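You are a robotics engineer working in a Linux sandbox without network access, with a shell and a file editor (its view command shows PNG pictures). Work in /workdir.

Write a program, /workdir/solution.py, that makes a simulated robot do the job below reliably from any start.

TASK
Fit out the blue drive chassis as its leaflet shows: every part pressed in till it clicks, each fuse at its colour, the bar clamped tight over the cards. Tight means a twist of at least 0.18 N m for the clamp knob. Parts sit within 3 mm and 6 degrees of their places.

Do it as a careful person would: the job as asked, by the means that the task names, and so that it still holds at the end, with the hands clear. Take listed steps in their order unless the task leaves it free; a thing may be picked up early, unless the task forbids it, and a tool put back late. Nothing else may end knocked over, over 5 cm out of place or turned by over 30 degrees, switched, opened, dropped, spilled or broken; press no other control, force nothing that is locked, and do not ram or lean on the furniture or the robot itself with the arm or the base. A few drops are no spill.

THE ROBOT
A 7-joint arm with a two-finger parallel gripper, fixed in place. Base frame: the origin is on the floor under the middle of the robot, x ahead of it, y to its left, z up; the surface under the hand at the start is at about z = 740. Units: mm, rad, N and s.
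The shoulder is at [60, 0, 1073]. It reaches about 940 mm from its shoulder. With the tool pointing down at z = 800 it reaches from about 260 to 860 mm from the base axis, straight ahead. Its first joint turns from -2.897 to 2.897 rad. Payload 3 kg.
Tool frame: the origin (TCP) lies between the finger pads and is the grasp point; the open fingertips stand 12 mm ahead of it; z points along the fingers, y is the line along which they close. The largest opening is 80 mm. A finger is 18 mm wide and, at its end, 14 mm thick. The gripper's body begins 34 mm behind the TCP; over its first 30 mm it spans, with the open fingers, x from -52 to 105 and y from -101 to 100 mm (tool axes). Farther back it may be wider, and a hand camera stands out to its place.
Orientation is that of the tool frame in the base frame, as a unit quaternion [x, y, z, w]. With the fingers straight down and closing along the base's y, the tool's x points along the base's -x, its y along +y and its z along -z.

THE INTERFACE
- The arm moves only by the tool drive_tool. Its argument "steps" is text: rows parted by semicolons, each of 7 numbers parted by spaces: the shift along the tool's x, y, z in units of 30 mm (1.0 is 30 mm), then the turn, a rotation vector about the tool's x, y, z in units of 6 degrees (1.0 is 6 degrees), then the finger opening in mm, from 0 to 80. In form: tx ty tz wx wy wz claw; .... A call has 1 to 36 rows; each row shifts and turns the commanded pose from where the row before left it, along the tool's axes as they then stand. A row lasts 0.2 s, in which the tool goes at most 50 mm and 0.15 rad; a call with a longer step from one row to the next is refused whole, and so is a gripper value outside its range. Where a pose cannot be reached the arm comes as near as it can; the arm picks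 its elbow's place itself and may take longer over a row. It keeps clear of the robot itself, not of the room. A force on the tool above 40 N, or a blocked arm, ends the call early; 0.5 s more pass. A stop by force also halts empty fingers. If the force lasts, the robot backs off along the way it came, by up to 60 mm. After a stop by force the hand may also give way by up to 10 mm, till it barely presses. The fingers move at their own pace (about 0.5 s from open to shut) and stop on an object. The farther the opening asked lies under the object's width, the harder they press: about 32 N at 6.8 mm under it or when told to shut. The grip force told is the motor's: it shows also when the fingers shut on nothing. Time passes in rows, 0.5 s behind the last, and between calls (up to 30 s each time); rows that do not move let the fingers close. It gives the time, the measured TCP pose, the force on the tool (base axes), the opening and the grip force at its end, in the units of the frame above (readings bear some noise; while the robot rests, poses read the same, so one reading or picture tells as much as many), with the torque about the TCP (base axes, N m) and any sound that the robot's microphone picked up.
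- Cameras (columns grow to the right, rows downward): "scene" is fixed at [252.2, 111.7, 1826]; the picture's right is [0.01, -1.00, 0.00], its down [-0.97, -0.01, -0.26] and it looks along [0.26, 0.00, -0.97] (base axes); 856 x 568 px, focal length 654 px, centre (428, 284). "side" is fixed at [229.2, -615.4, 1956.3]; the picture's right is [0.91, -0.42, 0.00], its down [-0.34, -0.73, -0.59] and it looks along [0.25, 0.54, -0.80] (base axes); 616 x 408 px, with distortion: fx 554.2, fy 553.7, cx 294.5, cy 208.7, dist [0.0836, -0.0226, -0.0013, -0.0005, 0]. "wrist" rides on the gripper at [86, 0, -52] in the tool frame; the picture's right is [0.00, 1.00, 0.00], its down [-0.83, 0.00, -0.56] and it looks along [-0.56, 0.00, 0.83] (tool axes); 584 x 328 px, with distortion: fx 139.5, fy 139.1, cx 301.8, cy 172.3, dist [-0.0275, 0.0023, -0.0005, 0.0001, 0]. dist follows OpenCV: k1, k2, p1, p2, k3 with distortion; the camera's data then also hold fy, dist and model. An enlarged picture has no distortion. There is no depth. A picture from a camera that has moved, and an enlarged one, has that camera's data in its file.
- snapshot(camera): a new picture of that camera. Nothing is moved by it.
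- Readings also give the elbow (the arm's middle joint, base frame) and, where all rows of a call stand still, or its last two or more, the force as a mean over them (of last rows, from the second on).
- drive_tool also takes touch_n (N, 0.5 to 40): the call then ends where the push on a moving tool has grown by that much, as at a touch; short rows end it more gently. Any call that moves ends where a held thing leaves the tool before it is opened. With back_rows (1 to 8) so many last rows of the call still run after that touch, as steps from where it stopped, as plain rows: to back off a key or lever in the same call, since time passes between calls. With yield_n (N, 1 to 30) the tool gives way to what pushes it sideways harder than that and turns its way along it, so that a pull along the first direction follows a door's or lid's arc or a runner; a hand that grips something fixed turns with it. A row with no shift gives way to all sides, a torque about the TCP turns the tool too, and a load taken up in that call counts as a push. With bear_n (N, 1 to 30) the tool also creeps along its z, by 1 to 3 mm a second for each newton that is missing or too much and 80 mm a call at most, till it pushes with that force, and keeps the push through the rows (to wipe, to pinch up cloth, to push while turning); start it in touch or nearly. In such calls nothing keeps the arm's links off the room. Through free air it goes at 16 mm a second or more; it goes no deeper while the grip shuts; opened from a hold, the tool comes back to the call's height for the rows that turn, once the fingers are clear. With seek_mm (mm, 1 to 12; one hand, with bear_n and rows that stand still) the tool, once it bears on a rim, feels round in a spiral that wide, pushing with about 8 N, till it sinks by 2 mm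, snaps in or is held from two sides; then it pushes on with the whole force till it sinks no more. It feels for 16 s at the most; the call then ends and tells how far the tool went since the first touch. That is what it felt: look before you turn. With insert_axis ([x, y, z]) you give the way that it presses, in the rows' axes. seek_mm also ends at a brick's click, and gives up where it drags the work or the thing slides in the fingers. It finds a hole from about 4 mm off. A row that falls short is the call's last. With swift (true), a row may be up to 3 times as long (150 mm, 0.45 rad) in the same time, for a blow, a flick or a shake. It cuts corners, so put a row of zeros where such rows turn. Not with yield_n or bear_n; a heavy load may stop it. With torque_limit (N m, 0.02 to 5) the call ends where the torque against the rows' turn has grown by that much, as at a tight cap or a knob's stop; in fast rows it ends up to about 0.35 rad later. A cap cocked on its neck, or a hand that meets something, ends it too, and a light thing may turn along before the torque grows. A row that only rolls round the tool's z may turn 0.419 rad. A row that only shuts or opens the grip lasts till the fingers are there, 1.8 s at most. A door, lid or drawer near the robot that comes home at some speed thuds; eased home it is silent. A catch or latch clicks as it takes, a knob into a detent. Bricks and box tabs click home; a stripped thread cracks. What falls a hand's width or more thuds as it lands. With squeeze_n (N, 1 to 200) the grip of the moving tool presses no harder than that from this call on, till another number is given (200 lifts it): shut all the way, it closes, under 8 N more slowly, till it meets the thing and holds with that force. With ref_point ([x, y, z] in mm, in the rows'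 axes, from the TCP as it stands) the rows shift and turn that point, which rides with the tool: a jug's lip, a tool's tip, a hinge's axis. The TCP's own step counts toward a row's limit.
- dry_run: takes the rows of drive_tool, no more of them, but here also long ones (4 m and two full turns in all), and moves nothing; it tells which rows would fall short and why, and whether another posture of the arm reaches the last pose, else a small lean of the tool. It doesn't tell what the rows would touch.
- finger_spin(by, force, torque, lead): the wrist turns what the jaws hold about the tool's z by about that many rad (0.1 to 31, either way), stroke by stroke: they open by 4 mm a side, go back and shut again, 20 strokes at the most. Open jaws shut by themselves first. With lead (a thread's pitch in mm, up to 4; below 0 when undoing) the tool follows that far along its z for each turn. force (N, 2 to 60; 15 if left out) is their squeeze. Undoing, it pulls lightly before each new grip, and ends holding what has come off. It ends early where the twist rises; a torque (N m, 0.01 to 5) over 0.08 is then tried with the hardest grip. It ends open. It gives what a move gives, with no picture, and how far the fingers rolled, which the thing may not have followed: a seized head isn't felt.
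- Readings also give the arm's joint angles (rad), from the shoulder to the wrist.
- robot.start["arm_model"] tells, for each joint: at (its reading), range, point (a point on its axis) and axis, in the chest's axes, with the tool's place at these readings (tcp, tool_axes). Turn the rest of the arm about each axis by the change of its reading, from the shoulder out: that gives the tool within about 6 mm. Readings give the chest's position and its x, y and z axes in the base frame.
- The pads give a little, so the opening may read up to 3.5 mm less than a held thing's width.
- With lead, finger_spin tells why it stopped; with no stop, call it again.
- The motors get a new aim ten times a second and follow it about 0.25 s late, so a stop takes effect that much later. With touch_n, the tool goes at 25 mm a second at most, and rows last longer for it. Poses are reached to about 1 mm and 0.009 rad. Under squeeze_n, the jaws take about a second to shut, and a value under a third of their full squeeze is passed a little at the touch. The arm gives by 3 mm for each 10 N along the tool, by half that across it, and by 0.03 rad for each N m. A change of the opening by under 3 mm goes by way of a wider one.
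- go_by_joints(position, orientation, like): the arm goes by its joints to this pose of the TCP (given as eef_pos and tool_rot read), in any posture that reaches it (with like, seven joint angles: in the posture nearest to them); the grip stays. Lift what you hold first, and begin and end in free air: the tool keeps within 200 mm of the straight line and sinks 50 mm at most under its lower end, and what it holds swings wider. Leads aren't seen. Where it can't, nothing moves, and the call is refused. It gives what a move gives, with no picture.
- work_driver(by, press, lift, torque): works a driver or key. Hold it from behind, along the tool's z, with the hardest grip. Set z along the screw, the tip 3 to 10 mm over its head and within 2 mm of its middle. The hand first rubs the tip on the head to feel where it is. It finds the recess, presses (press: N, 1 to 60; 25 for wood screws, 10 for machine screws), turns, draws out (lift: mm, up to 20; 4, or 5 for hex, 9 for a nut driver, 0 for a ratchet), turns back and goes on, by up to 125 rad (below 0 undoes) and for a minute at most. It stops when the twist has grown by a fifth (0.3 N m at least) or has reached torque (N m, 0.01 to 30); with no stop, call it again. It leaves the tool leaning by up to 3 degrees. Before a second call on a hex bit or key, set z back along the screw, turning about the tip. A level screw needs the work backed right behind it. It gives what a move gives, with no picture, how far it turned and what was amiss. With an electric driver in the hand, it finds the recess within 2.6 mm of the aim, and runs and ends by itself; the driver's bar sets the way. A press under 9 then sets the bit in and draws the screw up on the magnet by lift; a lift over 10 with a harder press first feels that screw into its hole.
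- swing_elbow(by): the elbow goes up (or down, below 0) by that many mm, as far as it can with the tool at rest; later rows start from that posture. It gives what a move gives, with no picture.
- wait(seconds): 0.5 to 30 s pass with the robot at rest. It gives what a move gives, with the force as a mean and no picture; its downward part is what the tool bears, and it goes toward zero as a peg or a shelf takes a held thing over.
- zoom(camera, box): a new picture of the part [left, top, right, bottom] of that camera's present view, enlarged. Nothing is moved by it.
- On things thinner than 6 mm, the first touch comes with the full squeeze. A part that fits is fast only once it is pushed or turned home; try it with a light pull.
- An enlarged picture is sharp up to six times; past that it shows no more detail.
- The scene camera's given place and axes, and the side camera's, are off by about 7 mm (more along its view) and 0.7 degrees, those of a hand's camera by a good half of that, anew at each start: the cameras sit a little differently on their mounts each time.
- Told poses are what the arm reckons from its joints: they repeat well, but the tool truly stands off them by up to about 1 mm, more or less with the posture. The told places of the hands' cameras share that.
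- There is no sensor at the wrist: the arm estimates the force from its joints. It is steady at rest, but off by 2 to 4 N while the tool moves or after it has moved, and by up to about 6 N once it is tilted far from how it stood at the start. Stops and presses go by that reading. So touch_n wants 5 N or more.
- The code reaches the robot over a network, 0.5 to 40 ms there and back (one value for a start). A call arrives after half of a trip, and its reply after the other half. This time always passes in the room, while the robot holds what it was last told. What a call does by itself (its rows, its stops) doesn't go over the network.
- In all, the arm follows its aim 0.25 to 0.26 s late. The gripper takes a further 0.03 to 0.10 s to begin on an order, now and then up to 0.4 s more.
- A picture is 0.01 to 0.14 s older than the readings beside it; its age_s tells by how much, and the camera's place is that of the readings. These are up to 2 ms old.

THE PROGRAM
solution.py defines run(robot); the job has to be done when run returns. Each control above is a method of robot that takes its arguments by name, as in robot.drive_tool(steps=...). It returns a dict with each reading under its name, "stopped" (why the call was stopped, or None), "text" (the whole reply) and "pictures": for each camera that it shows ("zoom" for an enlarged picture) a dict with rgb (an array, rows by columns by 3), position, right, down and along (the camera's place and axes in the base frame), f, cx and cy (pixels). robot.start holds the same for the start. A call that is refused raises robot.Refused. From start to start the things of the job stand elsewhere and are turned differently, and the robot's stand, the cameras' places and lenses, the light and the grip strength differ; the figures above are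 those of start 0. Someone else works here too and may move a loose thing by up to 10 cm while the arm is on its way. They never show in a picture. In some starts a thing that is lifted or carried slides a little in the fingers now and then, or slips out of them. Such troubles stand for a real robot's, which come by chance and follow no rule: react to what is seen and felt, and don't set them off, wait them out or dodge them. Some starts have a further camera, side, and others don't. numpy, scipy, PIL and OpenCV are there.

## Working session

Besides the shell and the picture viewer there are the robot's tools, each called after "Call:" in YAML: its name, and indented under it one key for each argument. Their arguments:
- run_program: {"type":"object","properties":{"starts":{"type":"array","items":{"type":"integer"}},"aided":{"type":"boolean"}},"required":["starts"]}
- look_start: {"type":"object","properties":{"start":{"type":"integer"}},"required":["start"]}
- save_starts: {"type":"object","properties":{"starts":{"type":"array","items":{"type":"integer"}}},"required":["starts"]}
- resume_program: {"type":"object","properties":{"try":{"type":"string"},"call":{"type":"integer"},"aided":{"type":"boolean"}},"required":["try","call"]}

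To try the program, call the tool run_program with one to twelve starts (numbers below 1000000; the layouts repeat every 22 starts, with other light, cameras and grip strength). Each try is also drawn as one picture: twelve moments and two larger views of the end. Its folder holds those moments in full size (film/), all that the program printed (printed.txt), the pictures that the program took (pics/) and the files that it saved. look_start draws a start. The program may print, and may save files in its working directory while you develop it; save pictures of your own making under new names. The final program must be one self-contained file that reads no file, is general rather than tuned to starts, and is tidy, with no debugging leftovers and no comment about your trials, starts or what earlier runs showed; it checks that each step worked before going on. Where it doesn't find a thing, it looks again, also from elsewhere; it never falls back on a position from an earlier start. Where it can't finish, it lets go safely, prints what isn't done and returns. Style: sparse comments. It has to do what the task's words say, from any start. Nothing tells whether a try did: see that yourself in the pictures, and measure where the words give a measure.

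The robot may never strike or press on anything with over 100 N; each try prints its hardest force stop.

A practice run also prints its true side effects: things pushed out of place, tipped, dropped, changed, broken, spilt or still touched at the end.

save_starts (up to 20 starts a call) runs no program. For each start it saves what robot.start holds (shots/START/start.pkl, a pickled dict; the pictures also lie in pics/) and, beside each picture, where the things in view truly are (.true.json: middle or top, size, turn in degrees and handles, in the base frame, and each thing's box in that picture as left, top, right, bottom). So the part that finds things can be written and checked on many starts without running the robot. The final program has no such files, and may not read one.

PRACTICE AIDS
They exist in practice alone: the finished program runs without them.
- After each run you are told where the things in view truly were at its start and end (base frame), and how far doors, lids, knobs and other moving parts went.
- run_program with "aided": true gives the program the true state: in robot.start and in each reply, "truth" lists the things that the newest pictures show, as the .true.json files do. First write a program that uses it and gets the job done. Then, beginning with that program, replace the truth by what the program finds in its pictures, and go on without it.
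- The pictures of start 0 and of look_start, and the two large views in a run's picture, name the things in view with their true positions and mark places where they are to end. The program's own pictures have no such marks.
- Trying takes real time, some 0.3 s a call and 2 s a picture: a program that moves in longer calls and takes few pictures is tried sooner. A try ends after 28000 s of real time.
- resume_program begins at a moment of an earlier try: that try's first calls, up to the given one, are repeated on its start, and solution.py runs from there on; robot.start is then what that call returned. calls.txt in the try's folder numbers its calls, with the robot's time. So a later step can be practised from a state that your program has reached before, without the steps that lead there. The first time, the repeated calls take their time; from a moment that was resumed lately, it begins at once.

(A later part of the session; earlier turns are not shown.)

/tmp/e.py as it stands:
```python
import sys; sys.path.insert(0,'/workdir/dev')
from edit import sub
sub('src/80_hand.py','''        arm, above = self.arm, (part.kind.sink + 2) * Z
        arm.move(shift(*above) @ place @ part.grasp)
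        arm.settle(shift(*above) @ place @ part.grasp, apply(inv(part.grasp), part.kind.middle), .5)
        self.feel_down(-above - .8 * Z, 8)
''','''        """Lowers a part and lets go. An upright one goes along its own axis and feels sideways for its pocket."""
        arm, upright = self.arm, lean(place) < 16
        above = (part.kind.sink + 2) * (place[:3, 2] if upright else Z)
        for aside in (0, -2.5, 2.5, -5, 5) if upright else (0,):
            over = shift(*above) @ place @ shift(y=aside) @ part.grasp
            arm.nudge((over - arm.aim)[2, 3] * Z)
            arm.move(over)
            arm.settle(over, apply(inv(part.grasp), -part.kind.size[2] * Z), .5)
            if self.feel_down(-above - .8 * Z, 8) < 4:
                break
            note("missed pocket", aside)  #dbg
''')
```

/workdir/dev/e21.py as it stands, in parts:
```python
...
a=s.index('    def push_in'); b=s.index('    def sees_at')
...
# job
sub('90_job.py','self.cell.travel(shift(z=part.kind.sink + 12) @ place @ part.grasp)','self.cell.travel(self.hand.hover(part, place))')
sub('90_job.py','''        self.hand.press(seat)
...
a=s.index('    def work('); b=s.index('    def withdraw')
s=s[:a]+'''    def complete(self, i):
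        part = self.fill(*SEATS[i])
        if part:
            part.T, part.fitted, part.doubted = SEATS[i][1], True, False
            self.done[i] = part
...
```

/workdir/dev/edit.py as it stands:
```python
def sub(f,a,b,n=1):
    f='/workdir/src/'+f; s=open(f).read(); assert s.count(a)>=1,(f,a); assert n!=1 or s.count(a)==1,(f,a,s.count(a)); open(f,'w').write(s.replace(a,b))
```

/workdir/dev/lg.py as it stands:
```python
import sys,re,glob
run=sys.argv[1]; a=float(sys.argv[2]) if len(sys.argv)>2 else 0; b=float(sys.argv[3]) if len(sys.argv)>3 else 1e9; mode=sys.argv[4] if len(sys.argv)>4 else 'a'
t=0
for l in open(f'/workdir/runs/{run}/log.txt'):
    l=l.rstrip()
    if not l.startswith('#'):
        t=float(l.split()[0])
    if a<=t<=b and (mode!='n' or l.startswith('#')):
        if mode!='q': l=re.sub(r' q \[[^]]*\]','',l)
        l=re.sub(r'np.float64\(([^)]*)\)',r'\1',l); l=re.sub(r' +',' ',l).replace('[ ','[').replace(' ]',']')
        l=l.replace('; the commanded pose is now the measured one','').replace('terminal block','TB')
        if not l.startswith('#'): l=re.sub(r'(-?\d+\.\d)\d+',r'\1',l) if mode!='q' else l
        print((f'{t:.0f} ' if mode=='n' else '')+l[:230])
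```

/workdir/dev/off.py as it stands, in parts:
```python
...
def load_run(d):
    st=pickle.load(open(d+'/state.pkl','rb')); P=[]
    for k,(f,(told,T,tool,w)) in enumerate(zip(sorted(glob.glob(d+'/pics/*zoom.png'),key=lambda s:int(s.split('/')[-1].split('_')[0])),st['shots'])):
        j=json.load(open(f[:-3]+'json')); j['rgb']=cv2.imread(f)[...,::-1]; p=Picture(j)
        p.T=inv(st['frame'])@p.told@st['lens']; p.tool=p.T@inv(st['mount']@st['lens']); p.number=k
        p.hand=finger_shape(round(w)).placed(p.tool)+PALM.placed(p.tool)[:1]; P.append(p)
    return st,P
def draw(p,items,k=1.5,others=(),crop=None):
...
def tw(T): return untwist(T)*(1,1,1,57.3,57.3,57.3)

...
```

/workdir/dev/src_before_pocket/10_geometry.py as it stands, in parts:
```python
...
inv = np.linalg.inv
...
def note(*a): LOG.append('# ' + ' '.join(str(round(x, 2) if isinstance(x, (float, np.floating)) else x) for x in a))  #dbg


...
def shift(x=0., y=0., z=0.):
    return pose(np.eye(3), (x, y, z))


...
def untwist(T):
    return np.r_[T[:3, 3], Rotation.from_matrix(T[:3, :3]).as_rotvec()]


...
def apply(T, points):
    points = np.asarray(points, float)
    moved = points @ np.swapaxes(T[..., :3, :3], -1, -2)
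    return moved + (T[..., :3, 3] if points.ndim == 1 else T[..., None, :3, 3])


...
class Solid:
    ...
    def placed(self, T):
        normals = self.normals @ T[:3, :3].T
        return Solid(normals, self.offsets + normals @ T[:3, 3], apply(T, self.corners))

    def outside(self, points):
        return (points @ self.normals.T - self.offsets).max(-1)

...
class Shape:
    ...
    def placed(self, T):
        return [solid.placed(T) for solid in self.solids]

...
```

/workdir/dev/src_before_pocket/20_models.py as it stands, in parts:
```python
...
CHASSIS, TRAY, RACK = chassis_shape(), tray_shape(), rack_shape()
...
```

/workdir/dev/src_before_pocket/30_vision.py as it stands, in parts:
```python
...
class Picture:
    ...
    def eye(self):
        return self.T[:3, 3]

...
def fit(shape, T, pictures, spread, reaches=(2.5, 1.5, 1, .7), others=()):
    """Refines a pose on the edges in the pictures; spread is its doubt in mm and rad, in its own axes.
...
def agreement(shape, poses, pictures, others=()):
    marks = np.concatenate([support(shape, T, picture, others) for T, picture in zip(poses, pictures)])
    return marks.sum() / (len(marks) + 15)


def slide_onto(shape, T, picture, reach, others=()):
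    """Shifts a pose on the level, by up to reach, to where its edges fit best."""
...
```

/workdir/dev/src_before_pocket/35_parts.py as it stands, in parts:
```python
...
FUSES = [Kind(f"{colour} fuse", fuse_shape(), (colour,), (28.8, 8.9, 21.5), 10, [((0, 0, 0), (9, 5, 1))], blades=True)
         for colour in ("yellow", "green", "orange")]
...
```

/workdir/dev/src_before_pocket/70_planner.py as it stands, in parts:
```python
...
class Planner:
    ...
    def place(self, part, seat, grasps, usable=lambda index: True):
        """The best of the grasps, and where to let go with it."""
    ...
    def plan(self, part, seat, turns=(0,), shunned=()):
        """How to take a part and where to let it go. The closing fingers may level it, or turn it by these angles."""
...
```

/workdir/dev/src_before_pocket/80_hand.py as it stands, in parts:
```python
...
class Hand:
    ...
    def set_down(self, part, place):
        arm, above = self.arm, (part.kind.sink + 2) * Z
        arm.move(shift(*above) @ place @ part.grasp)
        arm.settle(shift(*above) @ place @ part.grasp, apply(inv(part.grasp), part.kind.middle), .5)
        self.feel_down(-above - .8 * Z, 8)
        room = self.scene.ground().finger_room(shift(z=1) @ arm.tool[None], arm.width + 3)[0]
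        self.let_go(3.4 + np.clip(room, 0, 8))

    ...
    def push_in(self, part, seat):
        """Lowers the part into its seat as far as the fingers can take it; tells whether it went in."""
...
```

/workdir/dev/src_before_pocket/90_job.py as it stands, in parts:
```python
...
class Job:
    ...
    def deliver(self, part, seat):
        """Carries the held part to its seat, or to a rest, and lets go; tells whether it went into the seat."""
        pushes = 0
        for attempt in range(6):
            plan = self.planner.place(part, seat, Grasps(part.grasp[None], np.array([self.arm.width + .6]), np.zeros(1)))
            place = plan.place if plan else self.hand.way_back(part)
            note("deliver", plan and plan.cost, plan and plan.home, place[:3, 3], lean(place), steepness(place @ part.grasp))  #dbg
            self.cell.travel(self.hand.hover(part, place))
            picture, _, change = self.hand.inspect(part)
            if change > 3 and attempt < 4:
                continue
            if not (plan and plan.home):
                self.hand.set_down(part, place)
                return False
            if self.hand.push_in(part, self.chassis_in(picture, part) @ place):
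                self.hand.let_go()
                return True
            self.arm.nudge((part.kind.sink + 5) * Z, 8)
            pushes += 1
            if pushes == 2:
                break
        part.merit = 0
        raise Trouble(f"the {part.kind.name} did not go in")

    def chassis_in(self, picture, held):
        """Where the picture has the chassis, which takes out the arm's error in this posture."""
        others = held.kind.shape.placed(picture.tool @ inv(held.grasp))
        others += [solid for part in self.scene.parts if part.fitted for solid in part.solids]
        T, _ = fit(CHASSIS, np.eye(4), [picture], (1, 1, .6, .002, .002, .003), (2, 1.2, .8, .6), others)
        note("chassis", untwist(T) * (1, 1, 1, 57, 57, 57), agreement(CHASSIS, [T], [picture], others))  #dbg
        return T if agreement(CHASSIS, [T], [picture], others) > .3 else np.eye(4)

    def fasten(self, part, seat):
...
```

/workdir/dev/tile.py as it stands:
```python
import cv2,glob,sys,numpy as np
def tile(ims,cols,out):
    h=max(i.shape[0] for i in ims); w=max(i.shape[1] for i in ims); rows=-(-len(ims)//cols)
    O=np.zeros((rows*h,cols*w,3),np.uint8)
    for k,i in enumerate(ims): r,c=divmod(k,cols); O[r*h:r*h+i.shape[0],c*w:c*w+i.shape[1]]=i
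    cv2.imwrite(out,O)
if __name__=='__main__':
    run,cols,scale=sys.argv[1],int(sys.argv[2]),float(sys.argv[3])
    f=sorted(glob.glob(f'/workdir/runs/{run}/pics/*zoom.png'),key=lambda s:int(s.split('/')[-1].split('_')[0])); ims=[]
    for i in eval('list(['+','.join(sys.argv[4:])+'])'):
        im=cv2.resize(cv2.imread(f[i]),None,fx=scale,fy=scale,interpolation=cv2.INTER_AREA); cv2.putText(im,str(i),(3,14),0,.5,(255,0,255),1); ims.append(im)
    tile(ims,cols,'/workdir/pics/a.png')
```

```bash
cd /workdir; sed -i "s#src/80_hand.py#80_hand.py#" /tmp/e.py; python3 /tmp/e.py; sed -n '/def set_down/,/def hover/p' src/80_hand.py; ./build.sh dev; python3 dev/lg.py 021_start25 1100 3000 n | grep -v -e "examine" -e spots | tail -60
```

```text
    def set_down(self, part, place):
        """Lowers a part and lets go. An upright one goes along its own axis and feels sideways for its pocket."""
        arm, upright = self.arm, lean(place) < 16
        above = (part.kind.sink + 2) * (place[:3, 2] if upright else Z)
        for aside in (0, -2.5, 2.5, -5, 5) if upright else (0,):
            over = shift(*above) @ place @ shift(y=aside) @ part.grasp
            arm.nudge((over - arm.aim)[2, 3] * Z)
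            arm.move(over)
            arm.settle(over, apply(inv(part.grasp), -part.kind.size[2] * Z), .5)
            if self.feel_down(-above - .8 * Z, 8) < 4:
                break
            note("missed pocket", aside)  #dbg
        room = self.scene.ground().finger_room(shift(z=1) @ arm.tool[None], arm.width + 3)[0]
        self.let_go(3.4 + np.clip(room, 0, 8))

    def hover(self, part, place):
2420 solution.py
1603 # in hand 273 orange fuse [0.38 0.06 0.08 -0. -1.22 0.] merit 0.78 moved 0.44
1603 # deliver 14.15 False [-23.01 -279.64 39.12] 13.23 52.88
1608 # in hand 274 orange fuse [0.66 0. -0.26 0.16 0.06 -0.12] merit 0.93 moved 0.74
1623 # confirm orange fuse [-23.14 -282.01 36.11] -0.35
1623 # found orange fuse [-22.39 -269.63 21.36] up [-0.01 1. 0.] yaw 166.6 merit 0.77
1623 # plan orange fuse [-22.39 -269.63 21.36] cost 23.48 home False tilt 39.98 opening 40.8 [0. 11.76 -6.1]
1628 # sight 278 orange fuse [1.47 0.05 0.08 0.01 0.08 -0.01] 116 0.84
1634 # in hand 279 orange fuse [0.47 -0.18 -1. -0. -6.36 -0.03] merit 0.57 moved 2.83
1634 # deliver 11.22 False [-22.98 -244.6 38.81] 5.23 38.38
1641 # in hand 280 orange fuse [-0. -0.04 0.08 -0.01 -0.07 0.01] merit 0.84 moved 0.1
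1655 # confirm orange fuse [-23.31 -246.35 37.] 0.11
1655 # found orange fuse [-21.6 -239.62 21.47] up [-0.01 1. 0.01] yaw 179.0 merit 0.76
1655 # plan orange fuse [-21.6 -239.62 21.47] cost 23.91 home False tilt 39.16 opening 40.8 [0. 11.52 -8.92]
1661 # sight 284 orange fuse [0.75 -0.04 0.36 -0.08 -0.05 -0.02] 124 0.87
1666 # in hand 285 orange fuse [-1.65 -0.17 -1.25 -0.03 -0.63 0.03] merit 0.58 moved 2.27
1666 # deliver 32.84 False [-229.25 -300. 4.45] 90.0 40.57
1672 # in hand 286 orange fuse [-0.01 -0.07 0.17 0.06 -0.67 -0.05] merit 0.82 moved 0.4
1683 # confirm orange fuse [-240.06 -300.07 4.86] 0.77
1683 # found orange fuse [-240.58 -300.87 4.54] up [-0.01 1. 0.01] yaw 89.9 merit 0.77
1683 # plan orange fuse [-240.58 -300.87 4.54] cost 21.77 home False tilt 44.47 opening 40.8 [0. 11.31 -5.09]
1686 # sight 290 orange fuse [0.79 -0.05 -0.22 -0.07 0.29 -0.04] 98 0.91
1691 # in hand 291 orange fuse [1.23 -0.09 -0.79 -0.08 -6.21 0.07] merit 0.63 moved 2.49
1691 # deliver 10.52 False [-22.98 -244.6 38.81] 5.23 33.37
1699 # in hand 292 orange fuse [-0.08 0.01 -0.02 -0.01 0.08 0.01] merit 0.83 moved 0.08
1712 # confirm orange fuse [-23.15 -246.39 36.81] 0.01
1712 # found orange fuse [-23.3 -239.91 21.36] up [-0.02 1. 0.01] yaw -179.91 merit 0.78
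1712 # plan bar [-141.09 -19.36 14.42] cost 0.98 home True tilt 0.82 opening 32 [-0. 0. 4.]
1718 # sight 296 bar [0.49 1.15 0.1 0.01 -0.43 0.2] 150 0.76
1724 # deliver 0.0 True [41.5 0. 108.4] 0.0 0.22
1727 # chassis [-0.57 0.44 -0.44 -0.04 -0.08 -0.07] 0.67
1732 # pushed to 1.79 False
1734 # seen 299 bar [-0.01 1.05 -0.45 0.05 0.31 0.01] 0.75
1734 # DONE bar 196.0
1734 # plan knob [-205.1 237.23 11.13] cost 0.01 home True tilt 0.33 opening 39.6 [-0. 0. -4.]
1745 # sight 300 knob [-0.76 -0.83 0.11 0.11 -0.09 0.] 82 0.97
1751 # in hand 301 knob [0.16 -0.01 0.14 0. -0.62 -0.01] merit 0.74 moved 0.36
1751 # deliver -0.08 True [41.5 112.2 125.3] 0.0 0.37
1761 # in hand 302 knob [0.15 -0.01 -0.11 0.02 0.3 -0.] merit 0.79 moved 0.27
1761 # chassis [-0.4 0.97 0.01 -0.02 -0. 0.05] 0.55
1767 # pushed to 5.03 False
1770 # seen 303 knob [-0.25 1.03 5.5 -0.05 -0.06 0.02] 0.87
1770 # stroke plan 0 156 96 0.42
1785 # stroke [28.6, 28.6, 28.6] [-0.17, -0.11, -0.05] None
1797 # stroke [26.5, 26.5, 26.5] [0.04, -0.15, 0.14] None
1810 # stroke [28.6, 28.6, 28.6] [-0.07, -0.2, -0.09] None
1823 # stroke [26.6, 26.6, 26.6] [0.25, -0.22, -0.06] None
1835 # stroke [28.6, 28.6, 28.6] [-0.03, -0.22, -0.02] None
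1848 # stroke [26.8, 26.6, 26.5] [0.24, -0.16, -0.04] None
1861 # stroke [28.4, 28.4, 28.4] [0.03, -0.17, -0.07] None
1874 # stroke [26.5, 26.5, 26.5] [0.13, -0.07, 0.03] None
1886 # stroke [28.4, 28.4, 28.4] [0.02, 0.22, -0.18] None
1898 # stroke [26.5, 26.5, 26.5] [0.19, -0.31, 0.0] None
1910 # stroke [28.3, 28.3, 28.3] [-0.03, -0.47, -0.2] None
1923 # stroke [26.5, 26.5, 26.5] [-0.15, -0.47, 0.01] None
1936 # stroke [28.3, 28.4, 28.3] [-0.14, -0.26, -0.14] None
1948 # stroke [26.5, 26.5, 26.6] [-0.02, -0.52, 0.26] None
1961 # stroke [27.4, 28.6, 27.7] [0.11, -0.02, -0.21] None
1974 # stroke [27.0, 28.6, 27.8] [0.31, -0.16, -0.17] None
1976 # seen 304 knob [0.28 0.33 -0.57 0.06 -0.13 -0.05] 0.69
1976 # DONE knob 200.32
```

```bash
cd /workdir; python3 dev/lg.py 021_start25 1696 1708 a; cat dev/v_a.py; python3 dev/v_a.py 021_start25 292,280,77,108
```

```text
1697.7 [-23.4 -254.9 56.1] tilt [33.3 0.1] yaw 89.8 err [-0.3 -0.4 -0.5] F [0.9, 0.0, -0.7] Tz 0.0 w 28.2 24.0
1698.7 [-23.4 -254.5 55.7] tilt [33.3 0.1] yaw 89.8 err [-0.2 0.1 -0.7] F [0.2, 0.4, -0.5] Tz 0.1 w 28.2 24.2 out of reach, approached as far as the arm can: row 1
# in hand 292 orange fuse [-0.08 0.01 -0.02 -0.01 0.08 0.01] merit 0.83 moved 0.08
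1699.5 [-23.2 -254.9 46.5] tilt [33.3 0.1] yaw 89.8 err [-0.1 -0.4 -0.0] F [-0.4, 0.4, 0.4] Tz 0.0 w 28.2 24.2
1700.5 [-23.4 -255.2 43.4] tilt [33.3 0.1] yaw 89.8 err [-0.3 -0.7 9.6] F [0.0, 0.3, 0.7] Tz 0.1 w 28.2 23.8 stopped in row 2: the force on the tool changed by as much as was asked; the commanded pose now lies on the row's line, a
1701.5 [-23.5 -255.4 43.3] tilt [33.3 0.1] yaw 89.8 err [-0.4 -0.9 9.5] F [-1.2, 0.6, 2.3] Tz 0.0 w 28.2 23.8 stopped in row 2: the force on the tool changed by as much as was asked; the commanded pose now lies on the row's line, 
1702.5 [-23.2 -255.3 43.3] tilt [33.3 0.1] yaw 89.8 err [-0.1 -0.8 9.5] F [-0.8, 0.6, 2.4] Tz -0.1 w 28.2 23.6 stopped in row 2: the force on the tool changed by as much as was asked; the commanded pose now lies on the row's line,
1703.7 [-23.2 -255.3 43.3] tilt [33.3 0.1] yaw 89.8 err [-0.1 -0.8 0.] F [0.0, 0.6, 0.6] Tz -0.0 w 39.2 0.0
1705.2 [-23.1 -254.5 71.1] tilt [33.3 0.1] yaw 89.8 err [-0.1 -0.0 0.0] F [1.0, -0.6, 0.0] Tz -0.0 w 39.2 0.0
1707.2 [-16.8 -159.7 213.7] tilt [0.1 0.2] yaw 90.0 err [0.2 -0.1 0.2] F [0.0, -0.2, -1.1] Tz -0.0 w 80.0 0.0
from off import *
import sys
st,P=load_run('/workdir/runs/'+sys.argv[1])
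ims=[cv2.resize(P[int(n)].rgb[...,::-1],None,fx=1.3,fy=1.3,interpolation=cv2.INTER_CUBIC) for n in sys.argv[2].split(',')]
ims=[(255*(im/255.)**.75).astype(np.uint8) for im in ims]
tile(ims,2,'/workdir/pics/a.png')
```

View /workdir/pics/a.png

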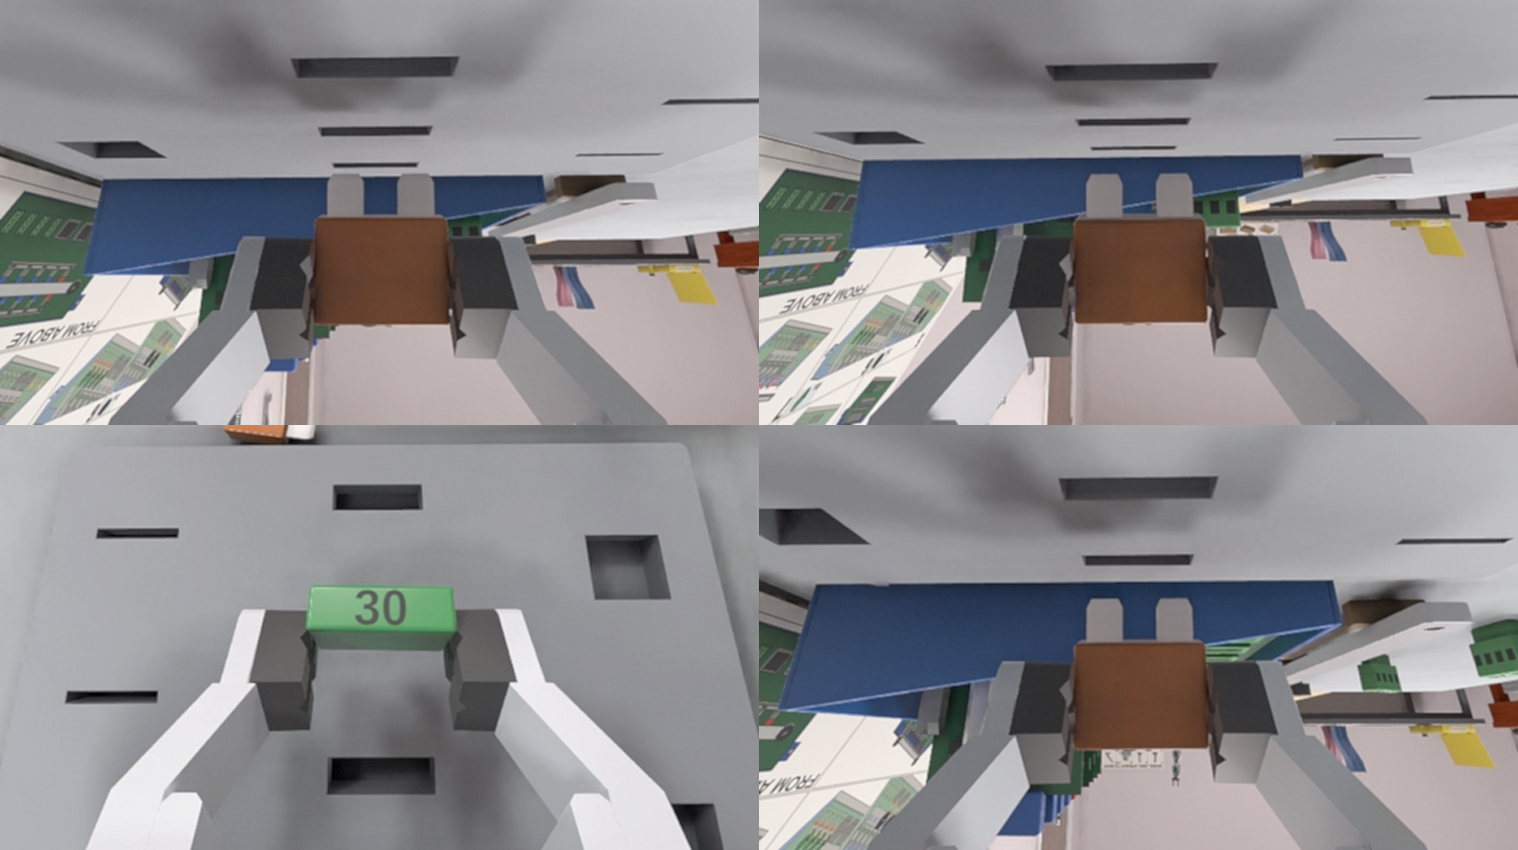

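```bash
cd /workdir; cat dev/off.py | head -60; cat src/30_vision*
```

```text
import sol, json, glob, pickle, cv2, numpy as np, time
from sol import *
from tile import tile
def run_dir(start, prefix=''):
    return sorted(glob.glob(f'/workdir/runs/{prefix}*_start{start}'))[-1]
def load_run(d):
    st=pickle.load(open(d+'/state.pkl','rb')); P=[]
    for k,(f,(told,T,tool,w)) in enumerate(zip(sorted(glob.glob(d+'/pics/*zoom.png'),key=lambda s:int(s.split('/')[-1].split('_')[0])),st['shots'])):
        j=json.load(open(f[:-3]+'json')); j['rgb']=cv2.imread(f)[...,::-1]; p=Picture(j)
        p.T=inv(st['frame'])@p.told@st['lens']; p.tool=p.T@inv(st['mount']@st['lens']); p.number=k
        p.hand=finger_shape(round(w)).placed(p.tool)+PALM.placed(p.tool)[:1]; P.append(p)
    return st,P
def draw(p,items,k=1.5,others=(),crop=None):
    im=cv2.resize(p.rgb[...,::-1],None,fx=k,fy=k,interpolation=cv2.INTER_CUBIC); im=(255*(im/255.)**.8).astype(np.uint8)
    for shape,T in items:
        _,u,_=visible_edges(shape,T,p,others)
        for q in u: cv2.circle(im,tuple(np.round((q+.5)*k-.5).astype(int)),1,(255,0,255),-1)
    if crop is not None:
        c=(p.project(crop[0])*k).astype(int); r=crop[1]; im=cv2.copyMakeBorder(im,r,r,r,r,0)
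        c=np.clip(c,0,np.array(im.shape[1::-1])-2*r); im=im[c[1]:c[1]+2*r,c[0]:c[0]+2*r].copy()
    return im
def tw(T): return untwist(T)*(1,1,1,57.3,57.3,57.3)

def truth_of(st):
    out=[]
    for t in st['truth']:
        out.append((t['name'],apply(inv(st['frame']),t['centre']),t['yaw']-heading(st['frame'][:3,0]),t['tilt']))
    return out
def crop(p,point,r=110,k=1.):
    im=cv2.resize(p.rgb[...,::-1],None,fx=k,fy=k,interpolation=cv2.INTER_CUBIC); im=(255*(im/255.)**.8).astype(np.uint8)
    c=(p.project(point)*k).astype(int); im=cv2.copyMakeBorder(im,r,r,r,r,0); c=np.clip(c,0,np.array(im.shape[1::-1])-2*r)
    return im[c[1]:c[1]+2*r,c[0]:c[0]+2*r].copy()
# ---------------------------------------------------------------- pictures

HUES = {"green": (127, 24, .2), "yellow": (47, 9, .45), "orange": (23, 7, .5), "red": (3, 10, .4), "blue": (220, 18, .35)}


class Picture:
    """One picture, with its camera's pose (x right, y down, z along the view)."""

    def __init__(self, data):
        self.rgb = np.ascontiguousarray(data["rgb"])
        self.size = np.array(self.rgb.shape[1::-1])
        self.f = data["f"]
        self.centre = np.array([data["cx"], data["cy"]]) - .5
        self.bend = data["dist"][:2] if data.get("dist") is not None else (0, 0)
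        axes = np.column_stack([data["right"], data["down"], data["along"]])
        self.told = pose(Rotation.from_matrix(axes).as_matrix(), data["position"])
        self.T = self.told
        self.hand, self.masks = [], {}

    @property
    def eye(self):
        return self.T[:3, 3]

    def pixels(self, local):
        flat = local[..., :2] / np.maximum(local[..., 2:], 1e-3)
        if self.bend[0]:
            r2 = np.minimum((flat ** 2).sum(-1, keepdims=True), 9)
            flat = flat * (1 + self.bend[0] * r2 + self.bend[1] * r2 ** 2)
        return flat * self.f + self.centre

    def project(self, points):
        return self.pixels((points - self.eye) @ self.T[:3, :3])

    def rays(self, pixels):
        return np.dstack([(pixels - self.centre) / self.f, np.ones(pixels.shape[:2])]) @ self.T[:3, :3].T

    def inside(self, pixels, border=0):
        return ((pixels >= border) & (pixels <= self.size - 1 - border)).all(-1)

    def scale(self, point):
        """Pixels per mm at the point."""
        return self.f / max((point - self.eye) @ self.T[:3, 2], 1.)

    def shows(self, point, radius):
        return self.inside(self.project(point), radius * self.scale(point))

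    def read(self, image, points):
        return sample(image, self.project(points))

    @cached_property
    def smooth(self):
        return cv2.GaussianBlur(np.sqrt(self.rgb.astype(np.float32) + 8), (0, 0), .9)

    @cached_property
    def tones(self):
        """Hue, saturation and brightness, with the table as the measure of grey."""
        rgb = cv2.GaussianBlur(self.rgb.astype(np.float32) + 1, (0, 0), .7)
        some, cast = rgb[::4, ::4].reshape(-1, 3), np.ones(3)
        for limit in (.3, .15, .08):
            paleness = np.ptp(some / cast, axis=1) / some.max(1) + (some.mean(1) < 50)
            grey = some[paleness <= max(limit, np.percentile(paleness, 3))]
            cast = np.median(grey / grey.mean(1, keepdims=True), 0)
        white = (cast * np.percentile(grey.mean(1), 60)).astype(np.float32)
        return cv2.split(cv2.cvtColor(rgb / white, cv2.COLOR_RGB2HSV))

    def mask(self, *colours):
        """How surely (0 to 1) each pixel has one of the colours."""
        hue, saturation, value = self.tones
        for colour in set(colours) - set(self.masks):
            if colour == "dark":
                sure = np.minimum((.66 - value) / .2, (.3 - saturation) / .1)
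            else:
                middle, width, least = HUES[colour]
                off = abs((hue - middle + 180) % 360 - 180)
                sure = np.minimum(np.minimum(2.5 - 2 * off / width, 2 * saturation / least - 1.3), value / .1 - 1.2)
            self.masks[colour] = np.clip(sure, 0, 1)
        return np.max([self.masks[colour] for colour in colours], 0)

    def edge_profiles(self, pixels, normals, reach):
        """Edge strength across each expected edge, in half pixels from -reach to reach."""
        steps = np.arange(-reach - 1, reach + 1.01, .5)
        line = pixels[:, None] + normals[:, None] * steps[:, None]
        along = normals[:, None, ::-1] * (1, -1)
        tone = sum(sample(self.smooth, line + k * along) for k in (-3, -1.5, 0, 1.5, 3)) / 5
        return steps[1:-1], norm(tone[:, 2:] - tone[:, :-2], axis=2)

    def nearest_edges(self, pixels, normals, reach):
        steps, strength = self.edge_profiles(pixels, normals, reach)
        inner = strength[:, 1:-1]
        peaks = (inner >= strength[:, 2:]) & (inner > strength[:, :-2])
        merit = np.sqrt(inner) * peaks * np.exp(-.5 * (steps[1:-1] / (.7 * reach)) ** 2)
        i, j = np.arange(len(pixels)), merit.argmax(1) + 1
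        a, b, c = strength[i, j - 1], strength[i, j], strength[i, j + 1]
        found = merit.max(1) > 0
        offset = steps[j] + found * .25 * (a - c) / np.minimum(a - 2 * b + c, -1e-6)
        return offset, b * found


def sample(image, pixels):
    pixels = np.asarray(pixels, np.float32)
    table = pixels.reshape(-1, pixels.shape[-2], 2)
    values = cv2.remap(image, table, None, cv2.INTER_LINEAR, borderMode=cv2.BORDER_REPLICATE)
    return values.reshape(pixels.shape[:-1] + image.shape[2:])


def grid(x0, x1, y0, y1, step, level=0.):
    xs, ys = np.meshgrid(np.arange(x0, x1, step), np.arange(y0, y1, step), indexing="ij")
    return np.stack([xs, ys, np.full(xs.shape, level)], -1).astype(np.float32)


def visible_edges(shape, T, picture, others=()):
    """The shape's edge points in view, with their pixels and their normals in the picture."""
    camera = inv(T) @ picture.T
    eye = camera[:3, 3]
    points, along = shape.edges_from(eye)
    local = (points - eye) @ camera[:3, :3]
    keep = np.flatnonzero(picture.inside(picture.pixels(local), 4) & (local[:, 2] > 10))
    keep = keep[first_hit(shape.solids, eye, points[keep] - eye, .5) > 1]
    keep = keep[first_hit([*others, *picture.hand], picture.eye, apply(T, points[keep]) - picture.eye) > 1]
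    pixels = picture.pixels(local[keep])
    tangent = unit(picture.pixels(local[keep] + .1 * along[keep] @ camera[:3, :3]) - pixels)
    return points[keep], pixels, tangent[:, ::-1] * (-1, 1)


def edge_equations(shape, T, picture, reach, others=()):
    """How far each edge lies off, and how that changes with the shape's and the camera's pose."""
    points, pixels, normals = visible_edges(shape, T, picture, others)
    if len(points) < 3:
        return np.zeros(0), np.zeros((0, 12))
    camera = inv(T) @ picture.T
    local = (points - camera[:3, 3]) @ camera[:3, :3]
    span = reach * picture.f / np.median(local[:, 2])
    offset, strength = picture.nearest_edges(pixels, normals, max(2, round(span)))
    slope = np.column_stack([normals, -(normals * local[:, :2]).sum(1) / local[:, 2]])
    slope *= picture.f / local[:, 2:]
    own = slope @ camera[:3, :3].T
    rates = np.hstack([own, np.cross(points, own), -slope, -np.cross(local, slope)])
    found, noise = strength > .12, max(.5, span / 4)
    return offset[found] / noise, rates[found] / noise


def robust_step(offsets, rates, drift, spread, tolerance=1.):
    """The change that fits the edges best, given how far from the prior the pose already is."""
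    step, prior = np.zeros(len(drift)), 1 / np.asarray(spread) ** 2
    for scale in np.r_[np.geomspace(tolerance, 1, 4), 1, 1, 1, 1]:
        weight = .1 / (1 + ((offsets - rates @ step) / scale) ** 2) ** 1.5
        normal = rates.T @ (rates * weight[:, None]) + np.diag(prior)
        step = np.linalg.solve(normal, rates.T @ (weight * offsets) - prior * drift)
    return step


def fit(shape, T, pictures, spread, reaches=(2.5, 1.5, 1, .7), others=()):
    """Refines a pose on the edges in the pictures; spread is its doubt in mm and rad, in its own axes.

    Several pictures may each be off by a little. Returns the pose, and the pose as each one shows it.
    """
    first, count = T, len(pictures)
    play, doubt = np.zeros((count, 3)), np.r_[spread, np.full(3 * count, .6 if count > 1 else .01)]
    for reach in reaches:
        offsets, rates = [], []
        for i, picture in enumerate(pictures):
            offset, rate = edge_equations(shape, T @ shift(*play[i]), picture, reach, others)
            offsets.append(offset)
            rates.append(np.hstack([rate[:, :6], np.kron(np.eye(count)[i], rate[:, :3])]))
        drift = np.r_[untwist(inv(first) @ T), play.ravel()]
        step = robust_step(np.concatenate(offsets), np.concatenate(rates), drift, doubt)
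        T, play = T @ twist(step[:6]), play + step[6:].reshape(-1, 3)
    return T, [T @ shift(*own) for own in play]


def support(shape, T, picture, others=(), within=.4):
    """For each edge point in view, how well (0 to 1) the picture bears it out."""
    points, pixels, normals = visible_edges(shape, T, picture, others)
    if len(points) < 3:
        return np.zeros(0)
    slack = max(.8, within * picture.scale(apply(T, points.mean(0))))
    offset, strength = picture.nearest_edges(pixels, normals, round(2.5 * slack))
    return np.exp(-.5 * (offset / slack) ** 2) * np.clip(strength / .2 - .4, 0, 1)


def agreement(shape, poses, pictures, others=()):
    marks = np.concatenate([support(shape, T, picture, others) for T, picture in zip(poses, pictures)])
    return marks.sum() / (len(marks) + 15)


def slide_onto(shape, T, picture, reach, others=()):
    """Shifts a pose on the level, by up to reach, to where its edges fit best."""
    points, pixels, normals = visible_edges(shape, T, picture, others)
    if len(points) < 3:
        return T
    points = apply(T, points)
    scale = picture.scale(points.mean(0))
    steps, strength = picture.edge_profiles(pixels, normals, round(1.5 * reach * scale))
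    strength = ndimage.gaussian_filter1d(np.minimum(strength, .8), max(.7 * scale, 1), axis=1)
    rates = np.array([((picture.project(points + axis) - pixels) * normals).sum(1) for axis in (X, Y)])
    moves = grid(-reach, reach + .1, -reach, reach + .1, max(.5, reach / 15)).reshape(-1, 3)
    index = np.clip(((moves[:, :2] @ rates - steps[0]) * 2).round().astype(int), 0, len(steps) - 1)
    return shift(*moves[strength[np.arange(len(points)), index].sum(1).argmax()]) @ T


def best_match(features, template, points, yaws):
    """Slides a template, turned to each yaw, over features that were read at a grid of points."""
    best, step = (-np.inf, None), points[1, 0, 0] - points[0, 0, 0]
    for yaw in yaws:
        patch = template(yaw, step).astype(np.float32)
        half = len(patch) // 2
        padded = cv2.copyMakeBorder(features, half, half, half, half, cv2.BORDER_CONSTANT)
        _, score, _, (j, i) = cv2.minMaxLoc(cv2.matchTemplate(padded, patch, cv2.TM_CCORR))
        if score > best[0]:
            best = (score, shift(*points[i, j]) @ turn(Z, yaw))
    return best


def chassis_template(yaw, step):
    half = step * int(190 / step)
    x, y, _ = np.moveaxis(grid(-half, half + .1, -half, half + .1, step) @ turn(Z, yaw)[:3, :3], -1, 0)
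    rim = np.maximum(abs(x) - 98, abs(y) - 150)
    labels = (abs(x + 22) < 10) & (abs(y - 98) < 40)
    fittings = (abs(x - CAGE_X) < 45) & (abs(y) < 78) | (abs(x - ROW_X) < 17) | labels
    green = 1. * ((rim < -8) & ~fittings) - ((rim > 4) & (rim < 25))
    blue = 1.5 * (abs(rim) < 8) - .3 * (rim < -15)
    return np.dstack([green, blue, 6. * labels]) * step ** 2


def spot_chassis(picture, points, yaws):
    """The chassis by its colours: a blue rim round a green board with warm labels."""
    colours = picture.read(picture.rgb, points) * picture.inside(picture.project(points))[..., None]
    r, g, b = np.moveaxis(colours.astype(np.float32), -1, 0)
    total = r + g + b + 30
    features = [8 * (g - np.maximum(r, b)) / total, 8 * (b - np.maximum(r, g)) / total, 4 * (r - b) / total - .5]
    return best_match(np.clip(np.dstack(features), 0, 1), chassis_template, points, yaws)


def finger_offset(picture, opening):
    """How far to the tool's side the fingers appear, by their mirror symmetry."""
    face = grid(opening / 2 + 3, opening / 2 + 17, -6, 9, .25, 9)[..., (2, 0, 1)]

    def likeness(aside):
        left, right = (picture.read(picture.smooth, apply(picture.tool @ shift(y=aside), face * (1, way, 1)))
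                       for way in (1, -1))
        return (np.diff(left, axis=0) * np.diff(right, axis=0)).sum()

    return max(np.arange(-2.5, 2.5, .05), key=likeness)


def calibrate(pictures, frame, lens, pivot, pinned=False):
    """Fits the chassis frame and the hand camera's mounting error to pictures of the chassis.

    Each picture's pose has to be right within a few mm; all are then set from the result.
    If pinned, the pivot (a point in the camera's frame) keeps its column in the picture.
    """
    first, hub = frame, shift(*pivot)
    spread = np.r_[30, 30, 10, .001, .001, .1, .01 if pinned else 4, 4, 5, .008, .008, .008]
    for reach in (2, 1.5, 1, .7, .7):
        offsets, rates = [], []
        for picture in pictures:
            offset, rate = edge_equations(CHASSIS, np.eye(4), picture, reach)
            reckoned = inv(frame) @ picture.told @ lens
            offsets.append(offset + rate[:, 6:] @ untwist(inv(reckoned) @ picture.T))
            rates.append(np.hstack([rate[:, :9], rate[:, 9:] - np.cross(pivot, rate[:, 6:9])]))
        drift = np.r_[untwist(inv(first) @ frame), untwist(inv(hub) @ lens @ hub)]
        drift[3:5] = swing(frame[2, :3], Z)[:2]
        drift[6] *= not pinned
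        step = robust_step(np.concatenate(offsets), np.concatenate(rates), drift, spread, 20 if reach == 2 else 1)
        frame, lens = frame @ twist(step[:6]), lens @ hub @ twist(step[6:]) @ inv(hub)
        for picture in pictures:
            picture.T = inv(frame) @ picture.told @ lens
    return frame, lens
```

```bash
cd /workdir/dev; cat > v_b.py <<'EOF'
from off import *
np.set_printoptions(precision=2,suppress=True)
st,P=load_run('/workdir/runs/021_start25')
tray=st['fix']['tray']; H={n:T for n,k,T in st['inhand']}
ims=[]
for n in (77,92,108,142,280,292):
    p=P[n]; held=FUSES[2].shape.placed(H[n])
    T,_=fit(TRAY,tray,[p],(2,2,.7,.002,.002,.003),(3,2,1.2,.8),held)
    print(n,tw(inv(tray)@T),agreement(TRAY,[T],[p],held),agreement(TRAY,[tray],[p],held),'tip in tray',apply(inv(T)@H[n],np.array([0,0,-31.5])), 'up',H[n][:3,2])
    ims.append(draw(p,[(TRAY,tray),(FUSES[2].shape,H[n])],1.3))
tile(ims,2,'/workdir/pics/a.png')
EOF
python3 v_b.py
```

```text
77 [ 0.56  0.94 -0.15  0.01  0.01  0.13] 0.6433012163258922 0.14673719085571713 tip in tray [ 3.27 15.34 30.8 ] up [-0.01  0.23  0.97]
92 [-1.33  2.7   0.72  0.05 -0.03  0.04] 0.7416351397253491 0.07921538689588728 tip in tray [ 3.58 51.1  29.99] up [0.   0.23 0.97]
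108 [-1.06  2.13  0.68  0.03 -0.04  0.03] 0.7269189906476763 0.11242981129944433 tip in tray [ 2.68 51.67 28.89] up [-0.    0.16  0.99]
142 [0.7  0.55 0.07 0.01 0.02 0.02] 0.18728870846589918 0.06067600457847246 tip in tray [ 3.73 15.83 31.37] up [-0.    0.23  0.97]
280 [-0.52  1.85  0.24  0.06 -0.04  0.02] 0.7399012857097127 0.39176057990099533 tip in tray [ 1.67 16.13 30.2 ] up [0.01 0.09 1.  ]
292 [-0.99  2.42 -0.11  0.05 -0.04  0.04] 0.7290152500541532 0.3779040541348624 tip in tray [ 2.03 15.19 28.86] up [0.01 0.1  1.  ]
```

View /workdir/pics/a.png

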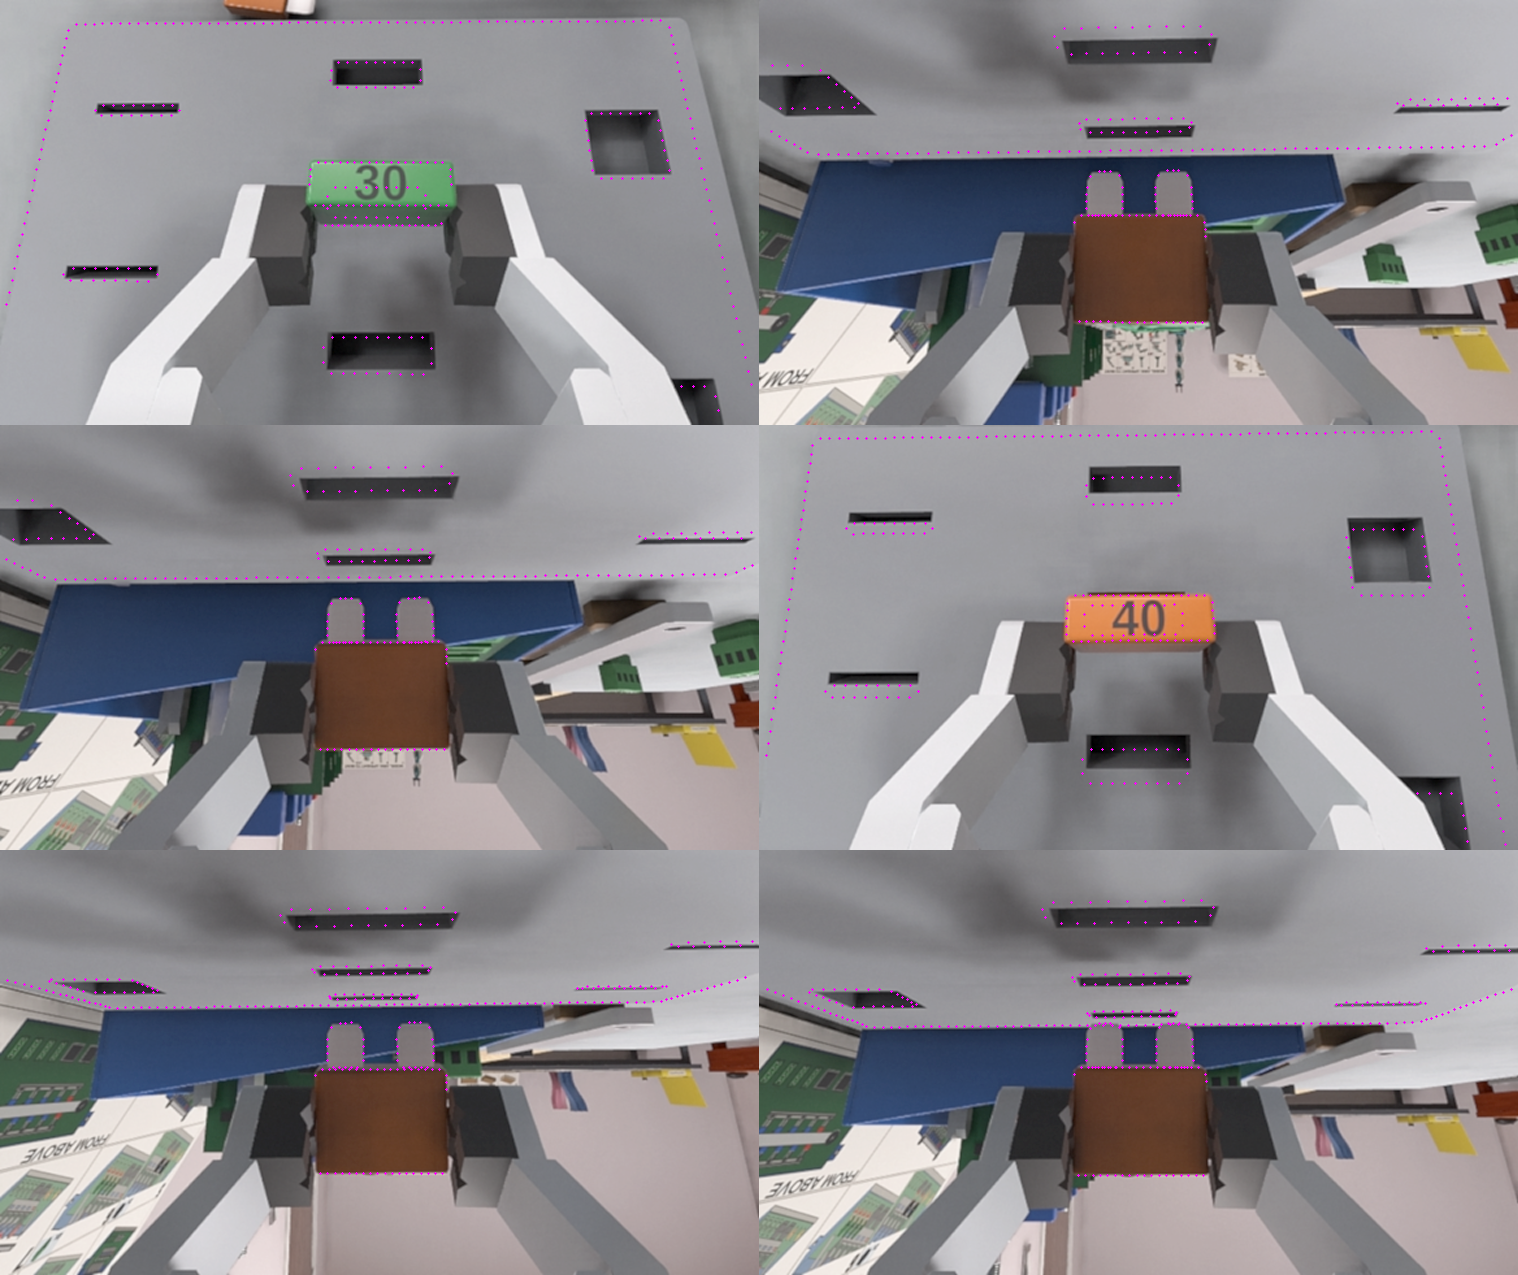

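```bash
cd /workdir; cat > /tmp/e.py <<'EOF'
import sys; sys.path.insert(0,'/workdir/dev')
from edit import sub
sub('90_job.py','''            if not (plan and plan.home):
                self.hand.set_down(part, place)
                return False
            if self.hand.push_in(part, self.chassis_in(picture, part) @ place):
''','''            place = self.corrected(place, picture, part)
            if not (plan and plan.home):
                self.hand.set_down(part, place)
                return False
            if self.hand.push_in(part, place):
''')
sub('90_job.py','''    def chassis_in(self, picture, held):
        """Where the picture has the chassis, which takes out the arm's error in this posture."""
        others = held.kind.shape.placed(picture.tool @ inv(held.grasp))
        others += [solid for part in self.scene.parts if part.fitted for solid in part.solids]
        T, _ = fit(CHASSIS, np.eye(4), [picture], (1, 1, .6, .002, .002, .003), (2, 1.2, .8, .6), others)
        note("chassis", untwist(T) * (1, 1, 1, 57, 57, 57), agreement(CHASSIS, [T], [picture], others))  #dbg
        return T if agreement(CHASSIS, [T], [picture], others) > .3 else np.eye(4)
''','''    def corrected(self, place, picture, held):
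        """A place on a fixture, as the picture has that fixture; this also takes out the arm's error in this posture."""
        others = held.kind.shape.placed(picture.tool @ inv(held.grasp))
        others += [solid for part in self.scene.parts if part is not held for solid in part.solids]
        for shape, T in self.scene.fixtures.values():
            if shape in (CHASSIS, TRAY, RACK) and any(solid.outside(place[:3, 3] * (1, 1, 0) + 6 * Z) < 0 for solid in shape.placed(T)):
                guesses = [T] if shape is CHASSIS else [T, slide_onto(shape, T, picture, 7, others)]
                tries = [fit(shape, guess, [picture], (1, 1, .6, .002, .002, .003), (2, 1.2, .8, .6), others)[0] for guess in guesses]
                marks = [agreement(shape, [found], [picture], others) for found in tries]
                note("fixture", untwist(inv(T) @ tries[np.argmax(marks)]) * (1, 1, 1, 57, 57, 57), marks)  #dbg
                if max(marks) > .3:
                    return tries[np.argmax(marks)] @ inv(T) @ place
        return place
''')
EOF
python3 /tmp/e.py; ./build.sh dev; cd dev; cat > v_b.py <<'EOF'
from off import *
np.set_printoptions(precision=2,suppress=True)
st,P=load_run('/workdir/runs/021_start25')
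tray=st['fix']['tray']; H={n:T for n,k,T in st['inhand']}
for n in (77,92,108,120,142,148,274,280,292):
    p=P[n]; held=FUSES[2].shape.placed(H[n])
    for g in (tray,slide_onto(TRAY,tray,p,7,held)):
        T,_=fit(TRAY,g,[p],(1,1,.6,.002,.002,.003),(2,1.2,.8,.6),held)
        print(n,tw(inv(tray)@T),round(agreement(TRAY,[T],[p],held),2))
EOF
python3 v_b.py; grep -n "class Shape" -A12 ../src/10_geometry.py
```

```text
2427 solution.py
77 [ 0.55  0.93 -0.14  0.01  0.01  0.12] 0.64
77 [ 0.57  0.94 -0.15  0.01  0.01  0.13] 0.64
92 [-0.25  1.65  1.19  0.03 -0.04  0.04] 0.69
92 [-1.24  3.47  0.26  0.09 -0.02  0.03] 0.75
108 [-0.16  1.38  0.98  0.02 -0.04  0.04] 0.71
108 [-1.47  3.13  0.17  0.09 -0.02  0.03] 0.76
120 [-0.11  1.48  0.97  0.02 -0.04  0.04] 0.7
120 [-1.51  3.07  0.22  0.09 -0.02  0.03] 0.76
142 [ 0.63  0.48  0.09  0.01  0.02 -0.03] 0.18
142 [ 6.65  3.63 -0.01  0.01  0.    0.01] 0.51
148 [ 0.08  1.28  0.87  0.01 -0.03  0.03] 0.7
148 [-1.5   2.58  0.33  0.08 -0.02  0.02] 0.74
274 [ 0.95  0.57 -0.14  0.01  0.   -0.03] 0.31
274 [ 0.97  3.69 -0.22  0.02  0.03  0.  ] 0.64
280 [ 0.01  0.87  0.49  0.02 -0.04  0.01] 0.69
280 [-0.68  2.59  0.03  0.1  -0.04  0.02] 0.77
292 [-0.01  0.79  0.41  0.   -0.04  0.01] 0.63
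292 [-1.14  2.33 -0.08  0.05 -0.04  0.03] 0.72
144:class Shape:
145-    """Convex solids together with the edges and marks that a camera sees of them."""
146-
147-    def __init__(self, step=1.5):
148-        self.solids, self.lines, self.step = [], [], step
149-
150-    def prism(self, outline, low, high, axis=2, edges="top side bottom", bevel=0., solid=True):
151-        outline = np.array(outline, float)
152-        order = np.argsort([(axis + 1) % 3, (axis + 2) % 3, axis])
153-
154-        def lift(flat, level):
155-            return np.column_stack([flat, np.full(len(flat), level)])[:, order]
156-
```

```bash
cd /workdir/dev; cat > v_b.py <<'EOF'
from off import *
np.set_printoptions(precision=2,suppress=True)
st,P=load_run('/workdir/runs/021_start25')
tray=st['fix']['tray']; H={n:T for n,k,T in st['inhand']}
for n in (77,92,108,120,142,148,274,280,292):
    p=P[n]; held=FUSES[2].shape.placed(H[n]); out=[]; t=time.time()
    for g in [tray@shift(x,y) for x,y in product((0,-3,3),repeat=2)]:
        T,_=fit(TRAY,g,[p],(1.5,1.5,.6,.002,.002,.005),(2,1.2,.8,.6),held)
        out.append((round(agreement(TRAY,[T],[p],held),2),tw(inv(tray)@T).round(2).tolist()))
    print(n,sorted(out)[::-1][:2],time.time()-t)
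EOF
python3 v_b.py
```

```text
77 [(np.float64(0.65), [0.57, 0.93, -0.15, 0.01, 0.02, 0.14]), (np.float64(0.55), [2.48, 0.94, -0.16, 0.0, 0.01, 0.14])] 0.13924145698547363
92 [(np.float64(0.76), [-1.23, 3.29, 0.36, 0.09, -0.01, 0.09]), (np.float64(0.73), [-1.94, 2.82, 0.66, 0.07, -0.04, 0.03])] 0.10674238204956055
108 [(np.float64(0.76), [-1.45, 2.89, 0.29, 0.09, -0.01, 0.08]), (np.float64(0.74), [-2.21, 2.4, 0.55, 0.07, -0.04, 0.03])] 0.10267210006713867
120 [(np.float64(0.75), [-1.25, 2.72, 0.41, 0.08, -0.02, 0.08]), (np.float64(0.74), [-2.66, 1.93, 0.8, 0.02, -0.04, 0.05])] 0.1094813346862793
142 [(np.float64(0.55), [0.7, 3.63, 0.01, 0.01, 0.03, 0.03]), (np.float64(0.42), [2.93, 3.61, -0.08, -0.0, 0.01, 0.08])] 0.13563823699951172
148 [(np.float64(0.73), [-1.09, 2.48, 0.38, 0.07, -0.03, 0.06]), (np.float64(0.73), [-2.36, 2.24, 0.49, 0.06, -0.03, 0.01])] 0.10564923286437988
274 [(np.float64(0.65), [0.99, 3.69, -0.22, 0.02, 0.04, -0.0]), (np.float64(0.64), [0.96, 3.69, -0.23, 0.02, 0.03, 0.0])] 0.11745524406433105
280 [(np.float64(0.78), [-0.64, 2.73, -0.01, 0.11, -0.05, 0.02]), (np.float64(0.73), [3.69, 0.19, 0.67, 0.01, -0.03, 0.04])] 0.10514402389526367
292 [(np.float64(0.74), [-0.95, 2.69, -0.21, 0.08, -0.05, 0.04]), (np.float64(0.71), [-1.23, 2.35, -0.07, 0.06, -0.04, 0.08])] 0.10634660720825195
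```

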